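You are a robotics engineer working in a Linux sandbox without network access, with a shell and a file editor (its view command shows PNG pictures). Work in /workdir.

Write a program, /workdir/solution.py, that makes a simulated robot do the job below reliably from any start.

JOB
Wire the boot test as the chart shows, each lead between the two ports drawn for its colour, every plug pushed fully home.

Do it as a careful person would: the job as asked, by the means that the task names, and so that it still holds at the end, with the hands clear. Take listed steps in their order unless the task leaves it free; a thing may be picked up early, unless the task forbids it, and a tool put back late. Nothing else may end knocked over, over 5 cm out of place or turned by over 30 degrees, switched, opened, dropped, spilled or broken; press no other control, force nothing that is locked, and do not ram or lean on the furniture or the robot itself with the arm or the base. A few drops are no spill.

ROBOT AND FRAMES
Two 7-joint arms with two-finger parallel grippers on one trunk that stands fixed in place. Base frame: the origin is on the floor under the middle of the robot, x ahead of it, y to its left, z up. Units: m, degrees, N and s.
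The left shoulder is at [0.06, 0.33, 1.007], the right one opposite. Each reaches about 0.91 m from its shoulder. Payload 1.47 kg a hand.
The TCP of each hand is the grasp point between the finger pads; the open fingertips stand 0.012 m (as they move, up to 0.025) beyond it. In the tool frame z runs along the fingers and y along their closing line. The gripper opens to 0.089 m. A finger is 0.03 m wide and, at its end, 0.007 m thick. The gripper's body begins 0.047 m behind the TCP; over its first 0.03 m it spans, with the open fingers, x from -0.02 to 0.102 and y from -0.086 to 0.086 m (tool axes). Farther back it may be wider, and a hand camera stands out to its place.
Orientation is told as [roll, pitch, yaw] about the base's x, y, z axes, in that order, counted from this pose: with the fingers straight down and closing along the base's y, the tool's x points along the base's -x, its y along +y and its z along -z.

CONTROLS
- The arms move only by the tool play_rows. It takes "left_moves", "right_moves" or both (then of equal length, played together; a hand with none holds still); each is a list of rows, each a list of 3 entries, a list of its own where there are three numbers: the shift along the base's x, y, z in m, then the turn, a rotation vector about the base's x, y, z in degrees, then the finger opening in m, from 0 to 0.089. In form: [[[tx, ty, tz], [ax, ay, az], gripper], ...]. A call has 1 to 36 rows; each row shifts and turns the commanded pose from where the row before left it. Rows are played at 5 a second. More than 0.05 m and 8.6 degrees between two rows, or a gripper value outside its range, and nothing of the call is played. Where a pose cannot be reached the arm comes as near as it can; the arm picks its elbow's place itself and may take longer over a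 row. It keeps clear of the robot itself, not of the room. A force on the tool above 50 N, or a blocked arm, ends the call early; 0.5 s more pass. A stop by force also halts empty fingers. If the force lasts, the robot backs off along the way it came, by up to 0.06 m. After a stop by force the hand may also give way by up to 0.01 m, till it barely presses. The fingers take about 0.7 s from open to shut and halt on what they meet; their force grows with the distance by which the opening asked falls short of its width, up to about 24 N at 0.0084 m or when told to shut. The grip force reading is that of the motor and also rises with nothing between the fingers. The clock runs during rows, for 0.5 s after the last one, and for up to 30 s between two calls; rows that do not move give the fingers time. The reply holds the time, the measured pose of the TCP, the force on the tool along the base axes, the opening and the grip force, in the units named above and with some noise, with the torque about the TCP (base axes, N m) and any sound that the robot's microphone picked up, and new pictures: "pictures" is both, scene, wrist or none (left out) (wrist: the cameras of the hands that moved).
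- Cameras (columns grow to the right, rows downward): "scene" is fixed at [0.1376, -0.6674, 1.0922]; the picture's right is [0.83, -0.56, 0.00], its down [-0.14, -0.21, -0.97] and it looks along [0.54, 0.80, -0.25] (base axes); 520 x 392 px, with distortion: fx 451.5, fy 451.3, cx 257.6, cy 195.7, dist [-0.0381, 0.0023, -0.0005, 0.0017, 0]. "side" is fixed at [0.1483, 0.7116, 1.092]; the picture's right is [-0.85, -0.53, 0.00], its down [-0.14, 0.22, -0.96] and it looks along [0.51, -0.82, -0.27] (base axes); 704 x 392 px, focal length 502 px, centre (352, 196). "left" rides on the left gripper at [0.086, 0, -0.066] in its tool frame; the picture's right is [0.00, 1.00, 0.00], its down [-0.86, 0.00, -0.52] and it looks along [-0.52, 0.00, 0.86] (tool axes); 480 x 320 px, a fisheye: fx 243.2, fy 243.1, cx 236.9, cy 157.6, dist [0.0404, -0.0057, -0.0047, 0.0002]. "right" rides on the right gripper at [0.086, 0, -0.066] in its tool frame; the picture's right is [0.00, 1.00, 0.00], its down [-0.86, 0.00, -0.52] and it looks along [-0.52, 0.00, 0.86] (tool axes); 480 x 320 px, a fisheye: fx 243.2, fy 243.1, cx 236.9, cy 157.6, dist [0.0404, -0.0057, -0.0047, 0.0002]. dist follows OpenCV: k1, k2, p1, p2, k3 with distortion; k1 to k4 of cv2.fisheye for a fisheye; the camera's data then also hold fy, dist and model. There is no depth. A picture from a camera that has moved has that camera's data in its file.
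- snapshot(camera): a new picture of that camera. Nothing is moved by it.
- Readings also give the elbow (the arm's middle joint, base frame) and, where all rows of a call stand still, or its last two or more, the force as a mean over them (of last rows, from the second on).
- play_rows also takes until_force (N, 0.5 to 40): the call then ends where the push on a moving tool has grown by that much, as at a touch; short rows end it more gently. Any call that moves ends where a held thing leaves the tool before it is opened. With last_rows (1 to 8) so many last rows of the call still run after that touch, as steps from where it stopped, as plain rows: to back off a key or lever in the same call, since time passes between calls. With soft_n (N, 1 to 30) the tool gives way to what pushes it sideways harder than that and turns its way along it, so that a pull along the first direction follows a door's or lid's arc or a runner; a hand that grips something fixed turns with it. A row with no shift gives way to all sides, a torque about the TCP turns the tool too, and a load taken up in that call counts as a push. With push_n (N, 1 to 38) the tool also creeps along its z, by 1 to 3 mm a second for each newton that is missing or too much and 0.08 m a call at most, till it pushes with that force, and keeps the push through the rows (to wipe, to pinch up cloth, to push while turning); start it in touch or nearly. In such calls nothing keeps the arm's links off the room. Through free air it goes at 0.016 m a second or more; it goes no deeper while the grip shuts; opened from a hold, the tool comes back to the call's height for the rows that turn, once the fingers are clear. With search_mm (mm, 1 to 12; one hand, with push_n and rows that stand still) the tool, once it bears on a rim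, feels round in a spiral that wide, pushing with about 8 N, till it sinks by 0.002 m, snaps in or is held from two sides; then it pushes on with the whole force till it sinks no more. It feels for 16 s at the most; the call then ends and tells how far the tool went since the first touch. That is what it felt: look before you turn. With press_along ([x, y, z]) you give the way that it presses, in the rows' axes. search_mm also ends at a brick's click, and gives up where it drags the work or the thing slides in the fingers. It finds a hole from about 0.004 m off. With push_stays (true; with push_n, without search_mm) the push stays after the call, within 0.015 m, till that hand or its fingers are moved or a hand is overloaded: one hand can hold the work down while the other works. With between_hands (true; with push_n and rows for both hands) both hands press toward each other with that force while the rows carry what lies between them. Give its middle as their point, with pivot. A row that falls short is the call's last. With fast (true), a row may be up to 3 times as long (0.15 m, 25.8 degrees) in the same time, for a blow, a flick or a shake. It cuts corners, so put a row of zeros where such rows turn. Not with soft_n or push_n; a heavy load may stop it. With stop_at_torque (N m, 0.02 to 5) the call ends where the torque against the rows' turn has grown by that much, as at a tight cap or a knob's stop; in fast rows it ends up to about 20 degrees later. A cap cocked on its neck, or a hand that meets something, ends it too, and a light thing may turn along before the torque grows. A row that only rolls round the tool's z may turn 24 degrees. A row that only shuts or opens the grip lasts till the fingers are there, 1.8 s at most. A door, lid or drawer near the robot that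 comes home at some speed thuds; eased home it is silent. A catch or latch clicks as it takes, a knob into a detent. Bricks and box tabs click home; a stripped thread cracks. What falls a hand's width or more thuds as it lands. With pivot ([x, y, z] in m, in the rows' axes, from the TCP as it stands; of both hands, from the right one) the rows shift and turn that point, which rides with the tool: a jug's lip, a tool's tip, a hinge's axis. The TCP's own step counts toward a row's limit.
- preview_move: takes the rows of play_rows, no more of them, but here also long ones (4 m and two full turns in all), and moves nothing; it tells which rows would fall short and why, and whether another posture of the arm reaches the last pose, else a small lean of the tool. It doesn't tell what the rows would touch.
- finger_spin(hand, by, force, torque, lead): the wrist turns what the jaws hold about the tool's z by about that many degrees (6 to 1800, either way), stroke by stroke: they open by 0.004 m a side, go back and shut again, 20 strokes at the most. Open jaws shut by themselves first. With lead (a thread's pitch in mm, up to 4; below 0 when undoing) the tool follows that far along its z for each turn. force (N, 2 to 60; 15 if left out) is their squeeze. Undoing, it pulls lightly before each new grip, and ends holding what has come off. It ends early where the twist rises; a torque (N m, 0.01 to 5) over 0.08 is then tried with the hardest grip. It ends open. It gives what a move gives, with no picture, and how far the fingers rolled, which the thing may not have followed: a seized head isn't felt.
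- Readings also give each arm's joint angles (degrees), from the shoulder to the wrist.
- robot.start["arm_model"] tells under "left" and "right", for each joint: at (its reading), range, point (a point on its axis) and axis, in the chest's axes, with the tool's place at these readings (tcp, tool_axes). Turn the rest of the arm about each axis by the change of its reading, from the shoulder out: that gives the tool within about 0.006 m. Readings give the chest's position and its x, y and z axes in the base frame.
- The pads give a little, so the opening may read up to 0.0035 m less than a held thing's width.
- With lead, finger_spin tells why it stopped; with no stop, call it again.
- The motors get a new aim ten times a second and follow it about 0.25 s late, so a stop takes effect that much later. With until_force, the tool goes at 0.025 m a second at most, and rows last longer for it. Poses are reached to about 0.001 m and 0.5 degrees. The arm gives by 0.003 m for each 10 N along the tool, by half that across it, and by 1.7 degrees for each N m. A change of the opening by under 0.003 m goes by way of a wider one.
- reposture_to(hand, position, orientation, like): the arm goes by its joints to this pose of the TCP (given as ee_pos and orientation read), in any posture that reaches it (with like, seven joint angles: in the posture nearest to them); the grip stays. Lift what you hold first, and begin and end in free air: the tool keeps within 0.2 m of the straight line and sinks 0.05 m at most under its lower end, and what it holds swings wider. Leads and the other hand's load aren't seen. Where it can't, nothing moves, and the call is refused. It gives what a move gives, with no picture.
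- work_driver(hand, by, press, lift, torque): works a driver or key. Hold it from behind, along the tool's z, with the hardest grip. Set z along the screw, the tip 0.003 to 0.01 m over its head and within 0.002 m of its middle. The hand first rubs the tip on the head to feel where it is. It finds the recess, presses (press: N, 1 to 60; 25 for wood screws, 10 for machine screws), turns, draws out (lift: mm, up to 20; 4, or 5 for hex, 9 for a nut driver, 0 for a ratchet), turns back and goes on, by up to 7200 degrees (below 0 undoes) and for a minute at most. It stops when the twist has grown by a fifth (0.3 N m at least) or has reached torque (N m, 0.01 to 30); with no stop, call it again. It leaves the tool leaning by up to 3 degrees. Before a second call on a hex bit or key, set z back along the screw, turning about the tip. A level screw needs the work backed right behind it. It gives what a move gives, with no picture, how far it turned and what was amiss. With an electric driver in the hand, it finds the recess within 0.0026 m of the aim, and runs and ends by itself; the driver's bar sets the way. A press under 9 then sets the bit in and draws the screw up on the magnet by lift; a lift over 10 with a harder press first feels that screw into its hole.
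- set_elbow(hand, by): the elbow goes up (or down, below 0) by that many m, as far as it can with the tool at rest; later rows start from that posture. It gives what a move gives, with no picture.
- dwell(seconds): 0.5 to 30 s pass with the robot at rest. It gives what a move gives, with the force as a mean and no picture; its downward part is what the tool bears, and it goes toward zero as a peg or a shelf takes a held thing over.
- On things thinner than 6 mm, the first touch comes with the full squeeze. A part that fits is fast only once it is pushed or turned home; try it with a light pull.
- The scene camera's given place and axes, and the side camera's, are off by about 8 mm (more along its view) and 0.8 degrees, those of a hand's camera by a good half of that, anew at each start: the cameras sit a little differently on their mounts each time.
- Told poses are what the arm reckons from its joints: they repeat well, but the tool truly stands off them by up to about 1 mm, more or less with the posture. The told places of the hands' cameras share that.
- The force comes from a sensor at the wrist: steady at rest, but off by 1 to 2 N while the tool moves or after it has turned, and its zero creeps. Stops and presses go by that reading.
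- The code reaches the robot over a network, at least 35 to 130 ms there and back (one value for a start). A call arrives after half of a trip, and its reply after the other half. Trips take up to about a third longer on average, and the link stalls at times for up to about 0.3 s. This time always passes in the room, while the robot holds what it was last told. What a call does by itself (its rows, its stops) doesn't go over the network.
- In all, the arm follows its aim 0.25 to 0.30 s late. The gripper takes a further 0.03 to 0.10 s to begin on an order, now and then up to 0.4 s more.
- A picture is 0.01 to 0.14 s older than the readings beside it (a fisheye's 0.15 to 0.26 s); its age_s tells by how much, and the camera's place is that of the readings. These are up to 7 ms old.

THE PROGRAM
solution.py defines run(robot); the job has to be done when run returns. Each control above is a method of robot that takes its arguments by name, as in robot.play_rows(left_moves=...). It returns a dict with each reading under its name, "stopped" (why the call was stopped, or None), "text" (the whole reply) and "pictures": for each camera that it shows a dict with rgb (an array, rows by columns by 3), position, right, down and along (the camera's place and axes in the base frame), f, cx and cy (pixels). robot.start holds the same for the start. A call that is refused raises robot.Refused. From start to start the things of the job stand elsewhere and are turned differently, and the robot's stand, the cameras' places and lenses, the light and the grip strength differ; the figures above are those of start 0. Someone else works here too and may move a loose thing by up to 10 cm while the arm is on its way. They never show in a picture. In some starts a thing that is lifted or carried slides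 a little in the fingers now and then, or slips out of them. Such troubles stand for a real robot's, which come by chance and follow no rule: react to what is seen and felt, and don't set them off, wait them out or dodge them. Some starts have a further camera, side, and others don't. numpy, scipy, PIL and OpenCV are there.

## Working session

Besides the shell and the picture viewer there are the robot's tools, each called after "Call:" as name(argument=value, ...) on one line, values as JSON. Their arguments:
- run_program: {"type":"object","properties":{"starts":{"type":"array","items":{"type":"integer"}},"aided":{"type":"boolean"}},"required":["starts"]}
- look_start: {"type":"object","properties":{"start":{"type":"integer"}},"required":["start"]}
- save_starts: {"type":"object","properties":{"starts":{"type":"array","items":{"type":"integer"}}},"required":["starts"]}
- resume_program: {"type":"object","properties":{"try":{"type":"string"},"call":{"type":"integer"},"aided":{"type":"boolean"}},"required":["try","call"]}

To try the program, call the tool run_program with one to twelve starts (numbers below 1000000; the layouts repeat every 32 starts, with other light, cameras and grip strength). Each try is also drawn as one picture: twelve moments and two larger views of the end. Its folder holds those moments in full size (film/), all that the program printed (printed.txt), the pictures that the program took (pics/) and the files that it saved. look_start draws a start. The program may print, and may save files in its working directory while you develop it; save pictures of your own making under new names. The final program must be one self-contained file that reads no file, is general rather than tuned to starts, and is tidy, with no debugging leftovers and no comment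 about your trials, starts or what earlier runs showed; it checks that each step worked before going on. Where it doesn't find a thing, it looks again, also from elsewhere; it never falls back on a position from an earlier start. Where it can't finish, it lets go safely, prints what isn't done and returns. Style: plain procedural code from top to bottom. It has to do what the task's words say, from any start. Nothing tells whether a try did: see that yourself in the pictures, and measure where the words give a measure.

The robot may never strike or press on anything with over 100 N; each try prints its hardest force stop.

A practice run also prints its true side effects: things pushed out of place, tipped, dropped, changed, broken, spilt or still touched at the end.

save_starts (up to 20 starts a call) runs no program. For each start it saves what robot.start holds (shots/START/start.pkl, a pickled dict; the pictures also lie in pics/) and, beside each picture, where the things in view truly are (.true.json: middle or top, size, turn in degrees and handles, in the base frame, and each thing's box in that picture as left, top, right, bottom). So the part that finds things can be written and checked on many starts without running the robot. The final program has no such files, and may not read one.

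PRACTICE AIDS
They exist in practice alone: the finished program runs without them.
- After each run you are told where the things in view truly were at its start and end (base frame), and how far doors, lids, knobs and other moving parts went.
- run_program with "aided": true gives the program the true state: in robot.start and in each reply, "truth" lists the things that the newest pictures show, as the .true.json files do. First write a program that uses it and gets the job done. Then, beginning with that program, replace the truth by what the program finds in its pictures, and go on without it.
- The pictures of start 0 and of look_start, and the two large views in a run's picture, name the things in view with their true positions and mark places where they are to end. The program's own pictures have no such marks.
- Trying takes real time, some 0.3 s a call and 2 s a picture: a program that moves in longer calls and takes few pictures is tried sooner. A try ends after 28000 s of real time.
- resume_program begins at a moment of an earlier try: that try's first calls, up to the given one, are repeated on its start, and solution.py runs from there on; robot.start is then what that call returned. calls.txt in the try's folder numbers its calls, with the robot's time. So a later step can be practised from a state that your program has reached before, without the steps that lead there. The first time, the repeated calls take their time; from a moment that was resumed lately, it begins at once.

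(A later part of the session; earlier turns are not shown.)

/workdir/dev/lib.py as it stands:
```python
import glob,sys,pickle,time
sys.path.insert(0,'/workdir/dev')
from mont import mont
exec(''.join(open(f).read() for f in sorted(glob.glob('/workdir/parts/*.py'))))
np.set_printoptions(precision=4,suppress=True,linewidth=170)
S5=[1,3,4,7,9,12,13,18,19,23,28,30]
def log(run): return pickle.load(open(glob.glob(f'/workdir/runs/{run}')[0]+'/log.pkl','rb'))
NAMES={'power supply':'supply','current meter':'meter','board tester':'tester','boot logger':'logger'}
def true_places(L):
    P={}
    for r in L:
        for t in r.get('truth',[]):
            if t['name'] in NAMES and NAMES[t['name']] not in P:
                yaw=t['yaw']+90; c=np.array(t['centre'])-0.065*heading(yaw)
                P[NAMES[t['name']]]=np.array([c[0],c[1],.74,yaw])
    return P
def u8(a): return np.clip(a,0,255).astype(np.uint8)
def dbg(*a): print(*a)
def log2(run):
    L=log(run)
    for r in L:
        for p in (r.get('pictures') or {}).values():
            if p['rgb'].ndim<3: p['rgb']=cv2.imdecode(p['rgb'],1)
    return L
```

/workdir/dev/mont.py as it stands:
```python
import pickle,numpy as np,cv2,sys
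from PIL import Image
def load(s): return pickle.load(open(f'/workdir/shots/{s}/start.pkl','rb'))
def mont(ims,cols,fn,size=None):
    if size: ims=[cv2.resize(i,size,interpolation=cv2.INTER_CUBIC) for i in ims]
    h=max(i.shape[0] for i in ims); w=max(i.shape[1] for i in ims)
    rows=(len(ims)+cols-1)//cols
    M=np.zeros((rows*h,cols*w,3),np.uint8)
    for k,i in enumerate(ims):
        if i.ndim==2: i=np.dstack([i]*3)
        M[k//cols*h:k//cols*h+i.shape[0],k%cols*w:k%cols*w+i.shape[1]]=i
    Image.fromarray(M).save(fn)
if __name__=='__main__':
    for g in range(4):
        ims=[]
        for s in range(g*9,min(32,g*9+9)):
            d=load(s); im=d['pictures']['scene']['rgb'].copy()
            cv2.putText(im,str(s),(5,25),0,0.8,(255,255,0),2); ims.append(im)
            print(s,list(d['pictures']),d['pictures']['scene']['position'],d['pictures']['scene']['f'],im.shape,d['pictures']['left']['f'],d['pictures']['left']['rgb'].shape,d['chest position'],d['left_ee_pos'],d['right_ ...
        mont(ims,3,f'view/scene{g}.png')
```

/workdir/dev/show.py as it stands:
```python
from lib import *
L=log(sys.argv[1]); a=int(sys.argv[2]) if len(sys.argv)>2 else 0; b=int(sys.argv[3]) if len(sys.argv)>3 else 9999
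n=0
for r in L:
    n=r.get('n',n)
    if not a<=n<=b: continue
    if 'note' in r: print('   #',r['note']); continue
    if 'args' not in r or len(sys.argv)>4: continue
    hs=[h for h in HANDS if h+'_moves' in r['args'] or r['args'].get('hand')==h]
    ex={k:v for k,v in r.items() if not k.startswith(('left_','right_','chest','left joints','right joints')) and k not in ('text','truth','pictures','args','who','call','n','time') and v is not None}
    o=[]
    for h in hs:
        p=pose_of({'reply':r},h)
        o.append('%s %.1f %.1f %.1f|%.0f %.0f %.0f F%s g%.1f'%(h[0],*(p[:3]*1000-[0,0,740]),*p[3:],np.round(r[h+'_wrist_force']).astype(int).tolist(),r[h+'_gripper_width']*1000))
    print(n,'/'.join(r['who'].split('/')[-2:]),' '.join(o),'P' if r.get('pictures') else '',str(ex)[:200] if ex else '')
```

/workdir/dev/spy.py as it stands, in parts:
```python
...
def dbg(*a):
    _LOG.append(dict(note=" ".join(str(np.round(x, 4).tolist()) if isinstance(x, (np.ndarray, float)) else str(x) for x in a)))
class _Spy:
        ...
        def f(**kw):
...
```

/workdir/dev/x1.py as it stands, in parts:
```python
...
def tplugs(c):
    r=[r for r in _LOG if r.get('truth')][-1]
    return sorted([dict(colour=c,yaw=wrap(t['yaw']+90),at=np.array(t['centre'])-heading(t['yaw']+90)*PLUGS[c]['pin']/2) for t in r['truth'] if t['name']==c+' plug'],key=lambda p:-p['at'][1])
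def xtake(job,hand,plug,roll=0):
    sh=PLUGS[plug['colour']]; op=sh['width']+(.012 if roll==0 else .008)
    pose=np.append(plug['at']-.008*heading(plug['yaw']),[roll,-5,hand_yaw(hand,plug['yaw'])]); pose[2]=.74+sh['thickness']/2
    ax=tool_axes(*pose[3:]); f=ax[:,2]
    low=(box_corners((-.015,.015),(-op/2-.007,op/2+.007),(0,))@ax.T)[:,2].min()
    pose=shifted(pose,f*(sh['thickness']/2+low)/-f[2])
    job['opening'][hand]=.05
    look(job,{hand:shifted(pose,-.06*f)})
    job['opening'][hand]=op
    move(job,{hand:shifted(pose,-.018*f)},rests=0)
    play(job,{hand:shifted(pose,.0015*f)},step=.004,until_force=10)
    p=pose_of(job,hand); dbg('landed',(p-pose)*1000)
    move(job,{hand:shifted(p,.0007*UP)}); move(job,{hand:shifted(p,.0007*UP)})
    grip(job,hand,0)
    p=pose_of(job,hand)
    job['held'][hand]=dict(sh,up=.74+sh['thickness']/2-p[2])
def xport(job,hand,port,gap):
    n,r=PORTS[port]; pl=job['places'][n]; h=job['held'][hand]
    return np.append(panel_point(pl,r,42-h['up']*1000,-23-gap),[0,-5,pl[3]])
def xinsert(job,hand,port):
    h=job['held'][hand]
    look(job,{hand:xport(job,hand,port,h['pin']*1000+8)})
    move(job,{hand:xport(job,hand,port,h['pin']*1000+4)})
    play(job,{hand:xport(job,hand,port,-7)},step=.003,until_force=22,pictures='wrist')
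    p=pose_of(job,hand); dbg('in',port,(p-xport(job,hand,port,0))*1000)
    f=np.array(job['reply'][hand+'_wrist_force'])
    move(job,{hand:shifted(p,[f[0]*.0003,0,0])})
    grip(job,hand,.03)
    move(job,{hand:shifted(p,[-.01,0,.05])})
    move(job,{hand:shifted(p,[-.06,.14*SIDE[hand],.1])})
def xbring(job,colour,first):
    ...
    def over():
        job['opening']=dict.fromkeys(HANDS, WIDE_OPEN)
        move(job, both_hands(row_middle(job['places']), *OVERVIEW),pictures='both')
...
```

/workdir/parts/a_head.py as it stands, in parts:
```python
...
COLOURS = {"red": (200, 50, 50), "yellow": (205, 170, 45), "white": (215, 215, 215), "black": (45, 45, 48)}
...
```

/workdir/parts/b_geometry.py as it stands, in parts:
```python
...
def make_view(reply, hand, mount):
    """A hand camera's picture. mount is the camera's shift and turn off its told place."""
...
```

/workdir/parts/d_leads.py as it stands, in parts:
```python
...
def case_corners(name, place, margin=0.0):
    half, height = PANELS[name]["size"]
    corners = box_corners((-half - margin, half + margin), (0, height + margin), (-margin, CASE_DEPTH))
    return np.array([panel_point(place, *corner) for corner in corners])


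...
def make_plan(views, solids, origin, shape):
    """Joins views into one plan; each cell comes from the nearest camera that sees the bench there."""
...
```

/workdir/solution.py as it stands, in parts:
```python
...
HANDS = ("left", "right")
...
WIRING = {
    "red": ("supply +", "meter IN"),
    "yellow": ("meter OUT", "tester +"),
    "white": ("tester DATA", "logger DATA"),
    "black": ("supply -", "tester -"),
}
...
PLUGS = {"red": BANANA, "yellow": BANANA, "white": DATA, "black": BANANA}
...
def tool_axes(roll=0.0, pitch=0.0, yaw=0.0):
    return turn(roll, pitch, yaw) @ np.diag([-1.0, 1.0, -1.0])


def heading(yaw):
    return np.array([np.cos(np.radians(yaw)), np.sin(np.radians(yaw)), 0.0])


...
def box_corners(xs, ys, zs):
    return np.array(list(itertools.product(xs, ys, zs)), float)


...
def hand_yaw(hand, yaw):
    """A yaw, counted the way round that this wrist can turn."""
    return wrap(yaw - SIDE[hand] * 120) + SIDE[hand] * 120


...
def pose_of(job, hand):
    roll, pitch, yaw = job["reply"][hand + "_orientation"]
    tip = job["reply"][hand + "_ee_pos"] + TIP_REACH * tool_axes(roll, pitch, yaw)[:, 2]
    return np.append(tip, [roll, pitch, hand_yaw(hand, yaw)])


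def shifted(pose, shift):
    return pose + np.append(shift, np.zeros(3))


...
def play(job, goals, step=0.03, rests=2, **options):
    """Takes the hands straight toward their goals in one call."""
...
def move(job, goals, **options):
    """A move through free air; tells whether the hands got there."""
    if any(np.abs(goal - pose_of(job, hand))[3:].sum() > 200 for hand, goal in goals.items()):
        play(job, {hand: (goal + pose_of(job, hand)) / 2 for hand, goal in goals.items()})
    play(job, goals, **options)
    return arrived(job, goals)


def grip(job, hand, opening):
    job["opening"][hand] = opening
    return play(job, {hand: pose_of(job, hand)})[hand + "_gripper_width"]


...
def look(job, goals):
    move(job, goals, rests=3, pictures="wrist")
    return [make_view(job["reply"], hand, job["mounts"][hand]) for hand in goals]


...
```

View /workdir/view/a.png

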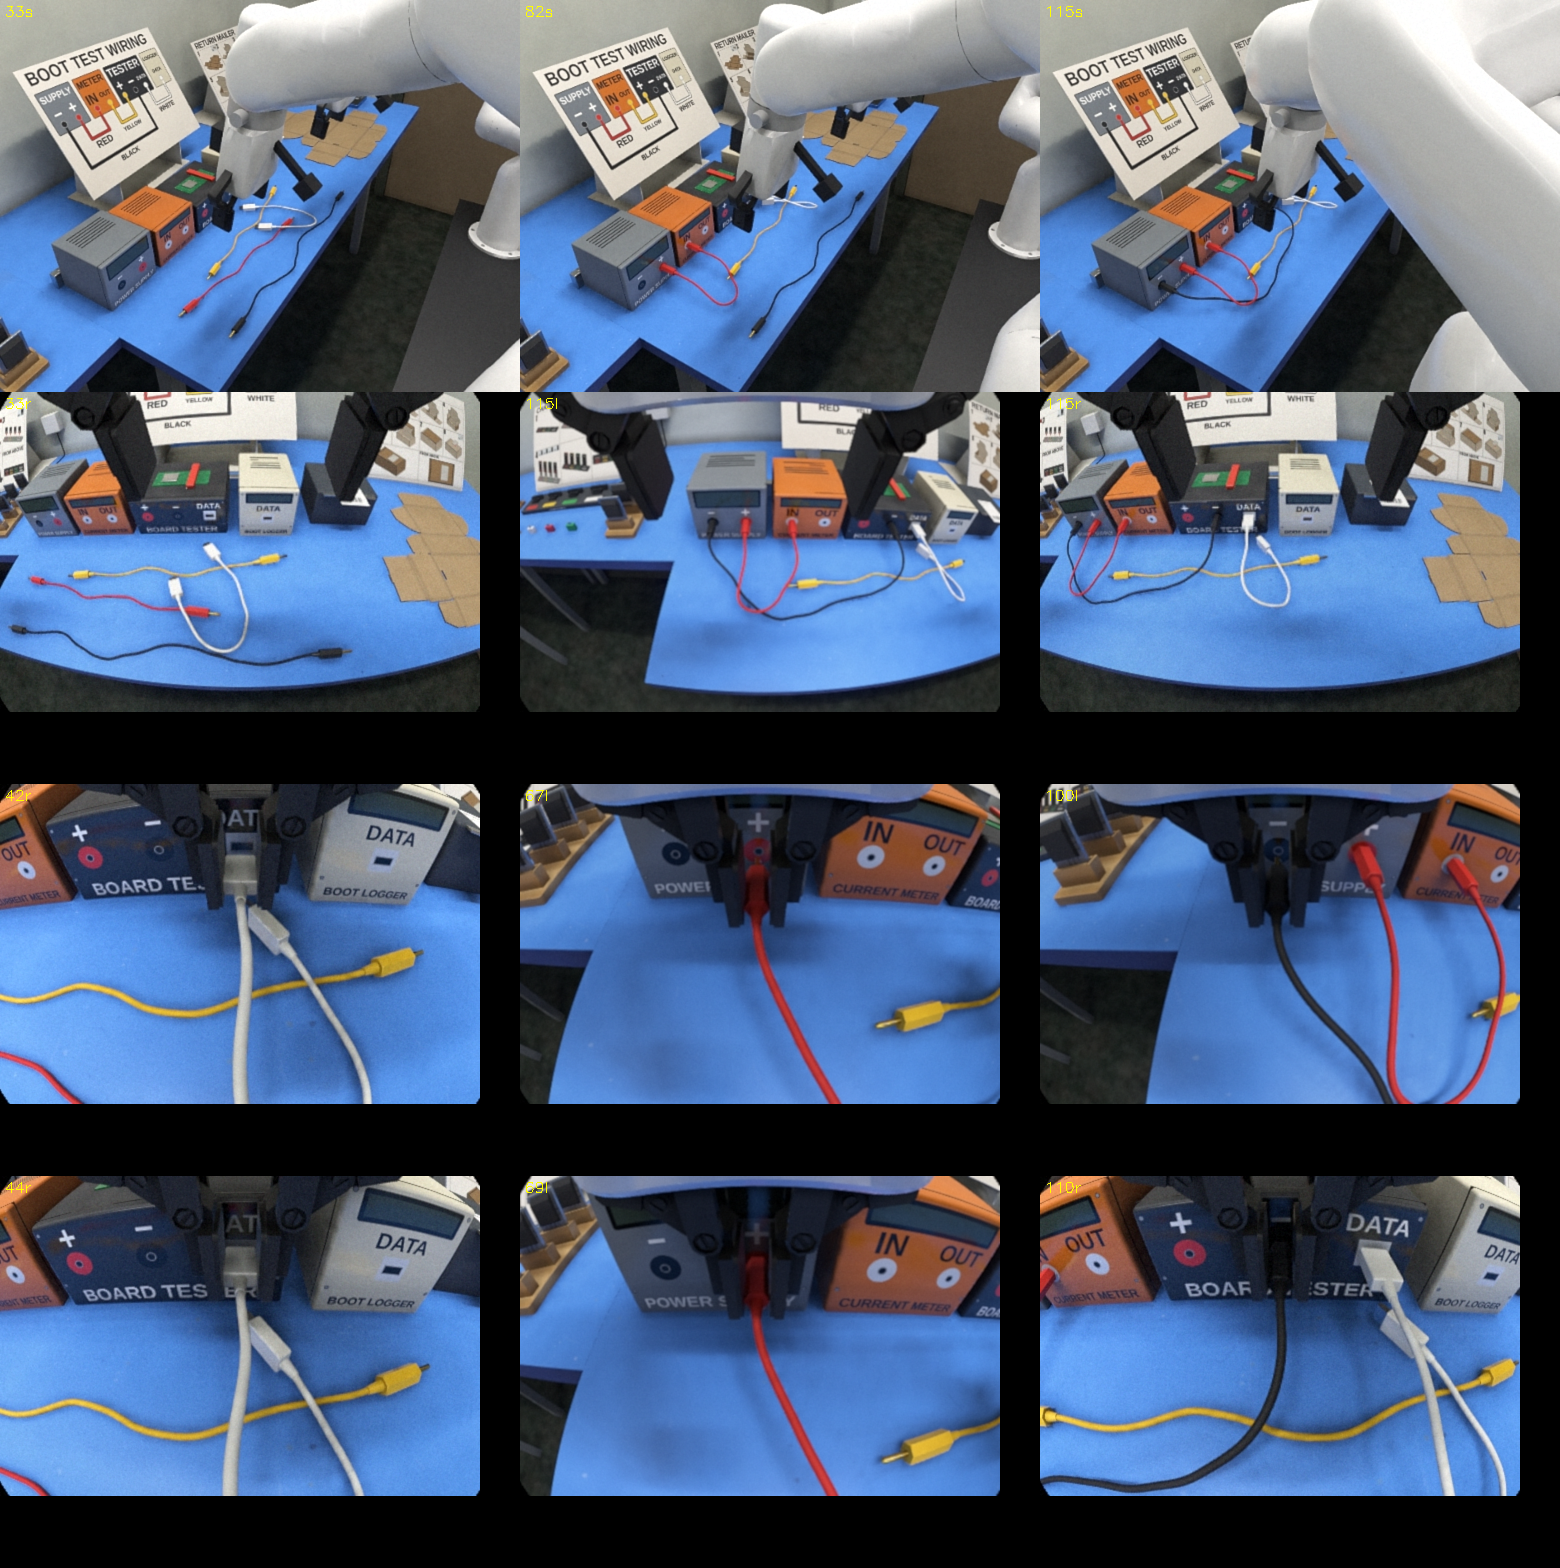

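```bash
cd /workdir
python - <<'E'
p='/workdir/dev/x1.py'; s=open(p).read()
a=s.index('def xtake'); b=s.index('def xport')
s=s[:a]+'''def xtake(job,hand,plug,roll=0,high=0):
    sh=PLUGS[plug['colour']]; op=sh['width']+(.012 if roll==0 else .008)
    pose=np.append(plug['at']-.008*heading(plug['yaw']),[roll,0,hand_yaw(hand,plug['yaw'])]); pose[2]=.74+sh['thickness']/2
    ax=tool_axes(*pose[3:]); f=ax[:,2]
    low=(box_corners((-.015,.015),(-op/2-.007,op/2+.007),(0,))@ax.T)[:,2].min()
    pose=shifted(pose,f*(sh['thickness']/2+low-high)/-f[2])
    job['opening'][hand]=.05
    look(job,{hand:shifted(pose,-.06*f)})
    job['opening'][hand]=op
    move(job,{hand:shifted(pose,-.018*f)},rests=0)
    play(job,{hand:shifted(pose,(0 if high else .003)*f)},step=.004,until_force=16)
    p=pose_of(job,hand); dbg('landed',plug['colour'],hand,roll,high,(p-pose)[:3]*1000,job['reply'][hand+'_wrist_force'])
    w=grip(job,hand,0)
    p=pose_of(job,hand); dbg('  shut',w,p[2],job['reply'][hand+'_wrist_force'])
    job['held'][hand]=dict(sh,up=(.74+sh['thickness']/2-p[2])/-f[2],colour=plug['colour'])
def inhand(job,hand):
    r=[r for r in _LOG if r.get('truth')][-1]; p=pose_of(job,hand); h=job['held'][hand]
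    t=min([t for t in r['truth'] if t['name']==h['colour']+' plug'],key=lambda t:np.linalg.norm(t['centre']-p[:3]))
    dbg('  inhand',hand,((t['centre']-p[:3])*1000).round(1),'expect',8+h['pin']*500,round(h['up']*1000,1),{k:v for k,v in t.items() if k in('yaw','tilt')},r[hand+'_gripper_width'])
'''+s[b:]
s=s.replace("[0,-5,pl[3]]","[0,0,pl[3]]").replace("h['pin']*1000+8)})\n","h['pin']*1000+8)}); inhand(job,hand)\n").replace("(p-xport(job,hand,port,0))*1000)","(p-xport(job,hand,port,0))[:3]*1000,job['reply'].get('heard'),job['reply'][hand+'_wrist_force']); inhand(job,hand)")
open(p,'w').write(s)
E
cat parts/*.py dev/x1.py - dev/spy.py > solution.py <<'E'
def body(job,over):
    for c,first,gs in (('white','right',((0,.0047),(12,0))),('yellow','left',((-22,0),(0,.0047))),('red','left',((-30,0),(15,0))),('black','left',((-8,0),(35,0)))):
        over()
        for h,p,g in zip(HANDS,tplugs(c),gs): xtake(job,h,p,*g)
        xbring(job,c,first)
        for h in sorted(HANDS,key=lambda h:h!=first):
            port=WIRING[c][HANDS.index(h)]
            move(job,{h:xport(job,h,port,45)})
            xinsert(job,h,port)
    over()
E
```

```text
(no output)
```

Call:
run_program(starts=[28], aided=true)

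```text
start 28: the program ran to its end; ended at 231 s after 120 calls; force stops 0; side effects: none; picture: runs/008_start28/film.png
truly, at the start (base frame, m): red lead middle [0.565, 0.099, 0.742]; red plug middle [0.572, 0.265, 0.746], turned -2.0 degrees; red plug middle [0.559, -0.067, 0.746], turned 178.0 degrees; yellow lead middle [0.499, 0.062, 0.744]; yellow plug middle [0.479, 0.227, 0.746], turned 5.0 degrees; yellow plug middle [0.513, -0.103, 0.746], turned -178.0 degrees; white lead middle [0.45, -0.054, 0.744]; white plug middle [0.446, 0.108, 0.744], turned 2.0 degrees; white plug middle [0.467, -0.215, 0.745], turned -170.0 degrees; black lead middle [0.468, -0.067, 0.742]; black plug middle [0.524, 0.159, 0.746], turned -4.0 degrees; black plug middle [0.43, -0.305, 0.746], turned 171.0 degrees; power supply middle [0.665, 0.245, 0.795], turned -90.0 degrees; current meter middle [0.665, 0.112, 0.788], turned -90.0 degrees; board tester middle [0.665, -0.041, 0.782], turned -90.0 degrees; back rest middle [0.625, 0.475, 0.79], turned -90.0 degrees
truly, at the end (base frame, m): red lead middle [0.5, 0.174, 0.769]; red plug middle [0.593, 0.217, 0.782], turned -90.0 degrees; red plug middle [0.593, 0.141, 0.782], turned -90.0 degrees; yellow lead middle [0.449, 0.127, 0.763]; yellow plug middle [0.593, 0.085, 0.782], turned -90.0 degrees; yellow plug middle [0.321, 0.082, 0.72], turned 149.0 degrees; white lead middle [0.523, -0.07, 0.756]; white plug middle [0.545, 0.064, 0.745], turned -28.0 degrees; white plug middle [0.59, -0.18, 0.782], turned -92.0 degrees; black lead middle [0.458, -0.067, 0.742]; black plug middle [0.49, 0.174, 0.746], turned -6.0 degrees; black plug middle [0.434, -0.31, 0.746], turned 178.0 degrees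; power supply middle [0.665, 0.245, 0.795], turned -90.0 degrees; boot logger middle [0.666, -0.181, 0.788], turned -90.0 degrees; current meter middle [0.665, 0.112, 0.788], turned -90.0 degrees; address label middle [0.63, -0.335, 0.815], turned -90.0 degrees
truly, parts that move: brown mailer left inner wall turns from 90 (shut) to 0 (open) degrees: -0 at the start, -0 to -0 on the way, -0 at the end; brown mailer left wall top turns from 90 (shut) to 0 (open) degrees: -0 at the start, -0 to -0 on the way, -0 at the end
```

```bash
cd /workdir && python dev/show.py 008_start28 0 999 notes; python dev/show.py 008_start28 | grep -E "stopped|reach|heard" | cut -c1-260
```

```text
   # landed white left 0 0.0047 [0.1607, -0.1204, 0.5002] [0.2, 0.2, 0.1]
   #   shut 0.017 0.7452 [0.4, 0.0, 0.3]
   # landed white right 12 0 [0.5921, 0.3216, 0.0104] [-2.8, -0.3, 5.1]
   #   shut 0.0181 0.7436 [-1.2, 0.3, 3.3]
   #   inhand right [13.6, 0.2, 1.0] expect 12.5 0.9 {'yaw': -90.0, 'tilt': 88} 0.0181
   # in logger DATA [-0.0234, 0.0882, -2.3476] snap [-12.7, -1.3, 3.1]
   #   inhand right [13.0, -0.1, 2.3] expect 12.5 0.9 {'yaw': -90.0, 'tilt': 93} 0.017
   #   inhand left [12.0, 0.1, -1.1] expect 12.5 -0.7 {'yaw': -90.0, 'tilt': 89} 0.017
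   # in tester DATA [-0.3612, -0.3246, 0.4018] snap [-13.1, 6.1, 5.4]
   #   inhand left [13.4, 0.3, -1.1] expect 12.5 -0.7 {'yaw': -90.0, 'tilt': 89} 0.017
   # landed yellow left -22 0 [-0.1271, -0.3986, -0.3061] [0.0, 0.3, 0.4]
   #   shut 0.0118 0.7463 [0.3, 0.1, 0.0]
   # landed yellow right 0 0.0047 [2.8803, 0.7854, 4.7013] [1.5, -0.5, 9.0]
   #   shut 0.0089 0.7524 [5.8, 0.2, 11.0]
   #   inhand left [15.9, -0.2, -0.0] expect 16.0 -0.4 {'yaw': -90.0, 'tilt': 90} 0.0118
   # in meter OUT [-0.1739, 0.1751, 0.038] snap [-16.3, 4.9, 8.0]
   #   inhand left [16.2, -0.2, -0.4] expect 16.0 -0.4 {'yaw': -90.0, 'tilt': 90} 0.0118
   #   inhand right [39.7, 71.0, -7.0] expect 16.0 -6.4 {'yaw': -90.0, 'tilt': 90} 0.007
   # in tester + [6.6439, -0.2692, 0.2956] None [-3.6, -2.3, 2.5]
   #   inhand right [9.4, 71.3, -6.7] expect 16.0 -6.4 {'yaw': -90.0, 'tilt': 90} 0.007
   # landed red left -30 0 [0.0062, 0.1962, -0.7941] [-3.2, 0.6, 6.4]
   #   shut 0.0118 0.747 [0.0, 0.2, 4.1]
   # landed red right 15 0 [0.571, 0.626, -0.618] [-1.1, 0.1, 4.4]
   #   shut 0.0133 0.743 [-1.2, 0.1, 3.1]
   #   inhand left [15.1, 0.1, -1.3] expect 16.0 -1.2 {'yaw': -90.0, 'tilt': 90} 0.0118
   # in supply + [0.7509, -0.3127, 0.216] snap [-14.8, 2.2, 6.6]
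   #   inhand left [15.2, 0.3, -1.4] expect 16.0 -1.2 {'yaw': -90.0, 'tilt': 89} 0.0118
   #   inhand right [16.5, 0.3, 3.5] expect 16.0 3.1 {'yaw': -90.0, 'tilt': 90} 0.0129
   # in meter IN [-0.0365, 0.8699, 0.2678] snap [-14.6, -5.8, 3.0]
   #   inhand right [17.0, 0.1, 2.8] expect 16.0 3.1 {'yaw': -90.0, 'tilt': 90} 0.0129
   # landed black left -8 0 [3.6635, -0.5563, 1.9895] [2.0, 1.2, 9.3]
   #   shut 0.0111 0.7468 [2.9, 1.7, 13.2]
   # landed black right 35 0 [0.4408, 0.344, -1.678] [-2.3, -1.1, 4.6]
   #   shut 0.0 0.7502 [0.0, -0.3, 6.5]
   #   inhand left [-62.8, -99.8, -36.7] expect 16.0 -0.8 {'yaw': -6.0, 'tilt': 90} 0.0
   # in supply - [6.7566, -0.0439, 0.5966] None [-0.5, -0.3, 0.0]
   #   inhand left [-93.8, -99.0, -37.4] expect 16.0 -0.8 {'yaw': -6.0, 'tilt': 90} 0.0
   #   inhand right [-62.7, 214.7, -41.0] expect 16.0 -5.2 {'yaw': -6.0, 'tilt': 90} 0.0
   # in tester - [7.0439, -0.5871, 0.1153] None [0.0, 0.1, 0.1]
   #   inhand right [-94.0, 215.6, -41.3] expect 16.0 -5.2 {'yaw': -6.0, 'tilt': 90} 0.0
   # cpu 1.2734
20 body/xinsert r 577.0 -180.9 38.7|0 1 -0 F[-13, -1, 3] g17.0 P {'heard': 'snap'}
28 body/xinsert l 576.6 -95.3 43.1|0 1 -0 F[-13, 6, 5] g17.0 P {'heard': 'snap'}
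36 body/xtake l 480.0 210.6 6.4|-22 0 95 F[0, 0, 0] g21.8  {'stopped': "stopped in row 7 (left hand): the force on the tool changed by as much as was asked; the commanded pose now lies on the row's line, as far along as the tool got", 'stopped in row 7 (left 
43 xbring/move l 410.6 211.3 70.1|-0 -0 90 F[0, 0, -1] g11.8 r 408.7 -87.1 69.4|-0 -0 -90 F[0, 0, 0] g7.0  {'heard': 'pop'}
49 body/xinsert l 576.8 84.2 42.4|0 0 -0 F[-16, 5, 8] g11.8 P {'heard': 'snap'}
78 body/xinsert l 577.8 216.7 43.4|0 1 0 F[-15, 2, 7] g11.8 P {'heard': 'snap'}
86 body/xinsert r 577.0 140.9 39.2|-0 1 -0 F[-15, -6, 3] g12.9 P {'heard': 'snap'}
100 xbring/move l 526.9 149.7 15.9|-8 0 78 F[1, 0, 1] g9.2 r 430.8 -291.0 24.2|35 0 -97 F[0, 0, 0] g0.0  {'stopped': 'stopped in row 3 (right hand): the held thing left the tool; the commanded pose is now the measured one', 'stopped in row 3 (right hand)': 'th
101 xbring/move l 476.9 149.9 38.7|-5 0 83 F[0, 0, 0] g0.0 r 424.8 -291.3 43.9|21 -0 -94 F[0, 0, 0] g0.0  {'stopped': 'stopped in row 5 (left hand): the held thing left the tool; the commanded pose is now the measured one', 'stopped in row 5 (left hand)': 'the
111 xinsert/move l 564.7 294.8 102.2|1 -0 1 F[0, -1, 0] g30.0  {'left hand out of reach, approached as far as the arm can': 'row 2 (row 2: joint 3, 7 at its end (1 is at the shoulder); short by 0.028 m and 1.0 degrees)'}
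```

```bash
cd /workdir
python - <<'E'
import sys; sys.path.insert(0,'dev')
from lib import *
L=[r for r in log('007_start38') if 'n' in r]
for h,ns in (('left',(3,4,5,7,18,20,33,52,69,73,82,85,102,106,115)),('right',(4,13,24,28,33,34,44,49,58,77,91,110,115))):
  for n in ns: print(h[0],n,pose_of({'reply':L[n]},h).round(2).tolist(),np.round(L[n][h+'_joint angles']).astype(int).tolist())
E
```

```text
l 3 [0.42, 0.2, 0.99, 0.1, -9.9, 0.0] [32, -27, -8, 136, -9, 62, -152]
l 4 [0.45, 0.14, 0.97, -0.3, -10.1, 0.0] [34, -16, -6, 132, -8, 55, -147]
l 5 [0.57, 0.13, 0.8, 0.1, -5.0, 92.9] [30, 27, -8, 106, -1, 50, -64]
l 7 [0.57, 0.14, 0.74, 0.1, -4.9, 93.3] [29, 32, -7, 108, -1, 42, -64]
l 18 [0.46, 0.14, 0.81, 0.2, -5.2, 89.9] [33, 9, -5, 130, -5, 44, -59]
l 20 [0.54, -0.07, 0.81, 0.1, -5.0, -0.2] [32, 35, 11, 91, -12, 51, -132]
l 33 [0.45, 0.14, 0.96, 0.1, -9.8, 0.1] [24, -16, 4, 132, -4, 55, -150]
l 52 [0.53, 0.17, 0.74, -0.4, -5.0, 83.0] [19, 24, 2, 121, -10, 36, -68]
l 69 [0.63, 0.17, 0.78, 0.1, -4.6, 0.0] [11, 32, 6, 104, -7, 41, -159]
l 73 [0.57, 0.31, 0.88, 0.4, -4.8, -0.1] [-9, 8, 12, 120, -3, 48, -175]
l 82 [0.44, 0.14, 0.96, -0.2, -9.9, 0.1] [3, -18, 23, 132, 3, 55, -156]
l 85 [0.43, 0.16, 0.74, -0.1, -4.9, 89.9] [-3, 14, 28, 139, -22, 32, -47]
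l 102 [0.63, 0.22, 0.78, -0.1, -4.3, -0.1] [-14, 33, 28, 106, -23, 42, -154]
l 106 [0.57, 0.36, 0.88, 0.0, -4.2, 0.0] [-49, 12, 48, 119, -12, 49, -176]
l 115 [0.44, 0.14, 0.97, 0.1, -10.2, 0.0] [-104, 22, 137, 131, -25, 59, -134]
r 4 [0.45, -0.2, 0.97, -0.2, -10.1, -0.3] [32, -21, -10, 136, -9, 56, -152]
r 13 [0.6, -0.16, 0.75, 14.9, -4.9, -80.2] [30, 28, -11, 121, -8, 18, -72]
r 24 [0.63, -0.24, 0.78, 0.1, -5.2, 1.2] [18, 28, -9, 109, 6, 38, -176]
r 28 [0.57, -0.38, 0.88, 0.1, -5.2, 1.2] [-64, 15, 61, 119, -16, 50, -176]
r 33 [0.44, -0.2, 0.96, 0.0, -9.8, -0.3] [-111, 28, 138, 135, -27, 60, -138]
r 34 [0.52, -0.11, 0.8, -0.6, -5.3, 21.7] [-149, -16, 175, 124, 0, 35, -175]
r 44 [0.63, -0.15, 0.78, -0.1, -4.3, 0.1] [-145, -34, 161, 101, 13, 43, -170]
r 49 [0.45, -0.2, 0.96, -0.1, -9.7, -0.1] [-125, 24, 150, 136, -19, 58, -145]
r 58 [0.49, -0.13, 0.74, -0.1, -4.8, -96.9] [-125, -26, 151, 124, 14, 37, -66]
r 77 [0.63, 0.09, 0.78, -0.6, -4.2, -0.1] [-130, -59, 156, 58, 20, 63, -151]
r 91 [0.43, -0.3, 0.74, 0.0, -4.5, -90.0] [-139, -8, 146, 149, 0, 25, -82]
r 110 [0.63, -0.09, 0.78, -0.2, -4.2, -0.2] [-139, -38, 158, 95, 16, 46, -166]
r 115 [0.45, -0.2, 0.97, -0.1, -9.8, -0.3] [-126, 24, 150, 136, -19, 58, -145]
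```

```bash
cd /workdir
cat > dev/e7.py <<'E'
from lib import *
ims=[]
for s in (32,34,35,36,37,39,41,42):
    L=log2(f'006_start{s}'); st=[r for r in L if 'state' in r][0]['state']; M,P=st['mounts'],st['places']
    m=P['meter']
    plan=make_plan([make_view(L[i],h,M[h]) for h in HANDS for i in eval(sys.argv[1])],[case_corners(n,p,3) for n,p in P.items()],m[:3]+[-.27,-.53,.005],(280,780))
    im=np.zeros((280,780,3))+plan['bench'][...,None]*np.array([0,0,120])
    for c in COLOURS:
        v=plan['cover'][c]; v=.5*(v>.25)+.5*(v>.5)
        im+=v[...,None]*(np.array(COLOURS[c] if c!='black' else (0,255,0))-[0,0,120])
    ims+=[u8(im)[::-1,::-1]]
mont(ims,2,'view/a.png')
E
python dev/e7.py "[8]"
```

```text
(no output)
```

View /workdir/view/a.png

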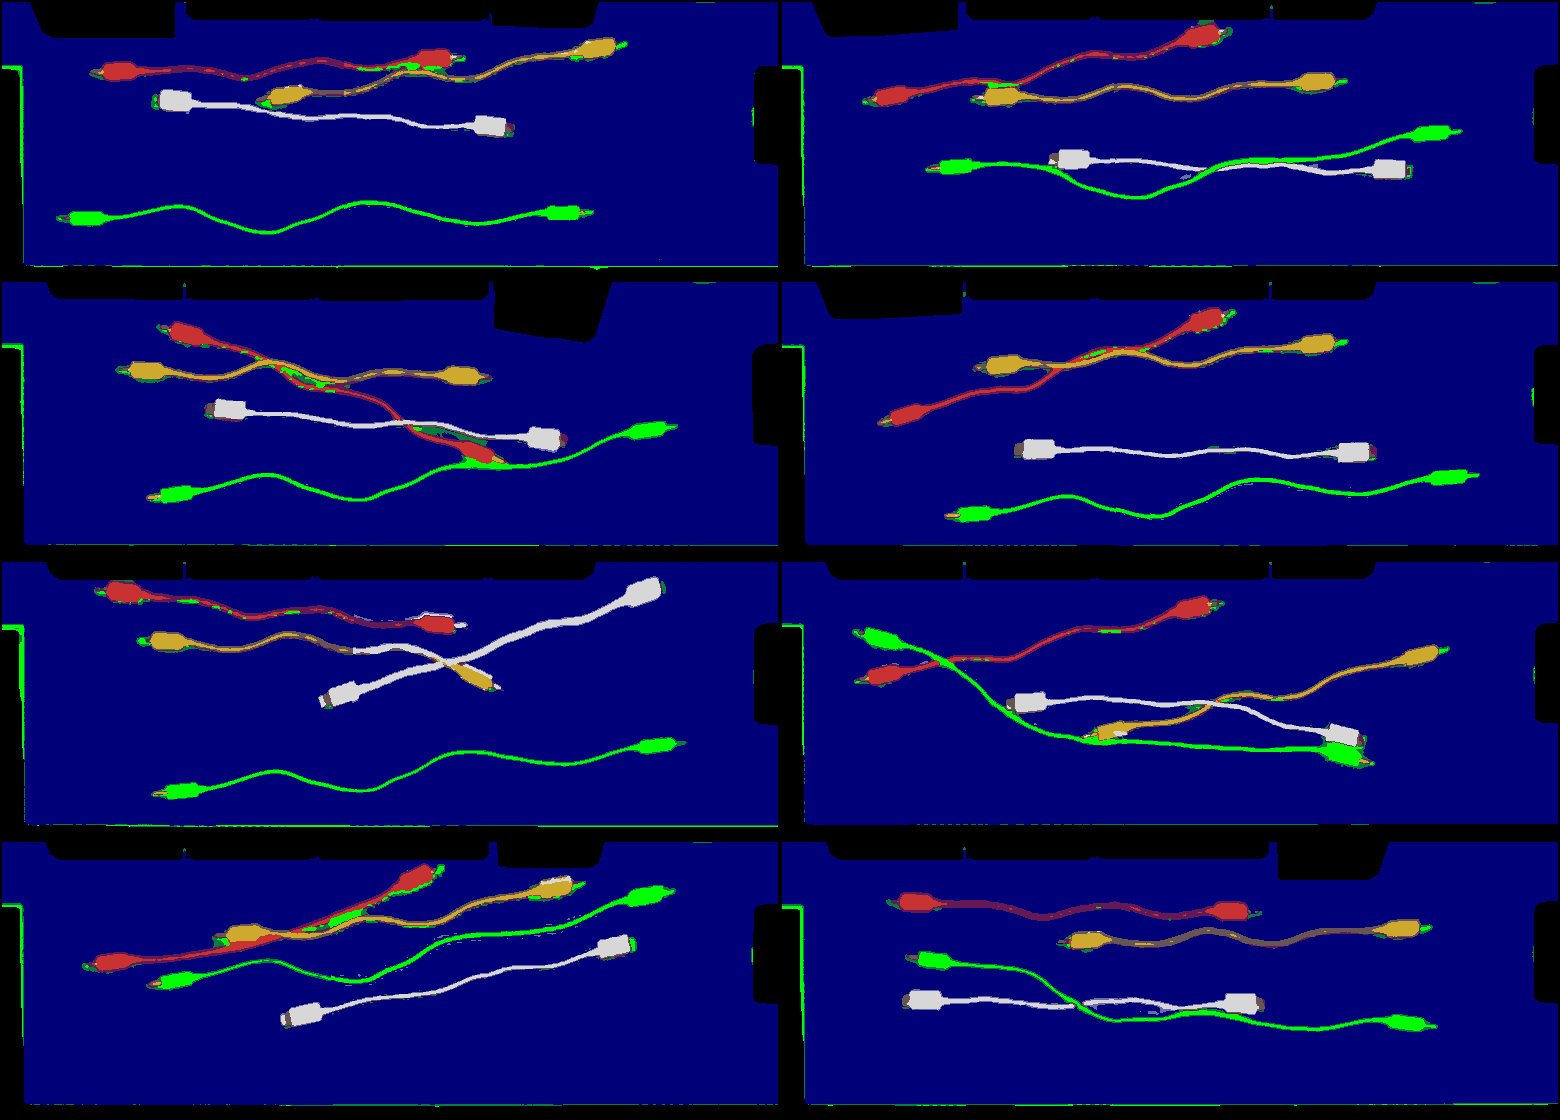

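```bash
cd /workdir && python dev/e7.py "[8,9,10]"
```

```text
(no output)
```

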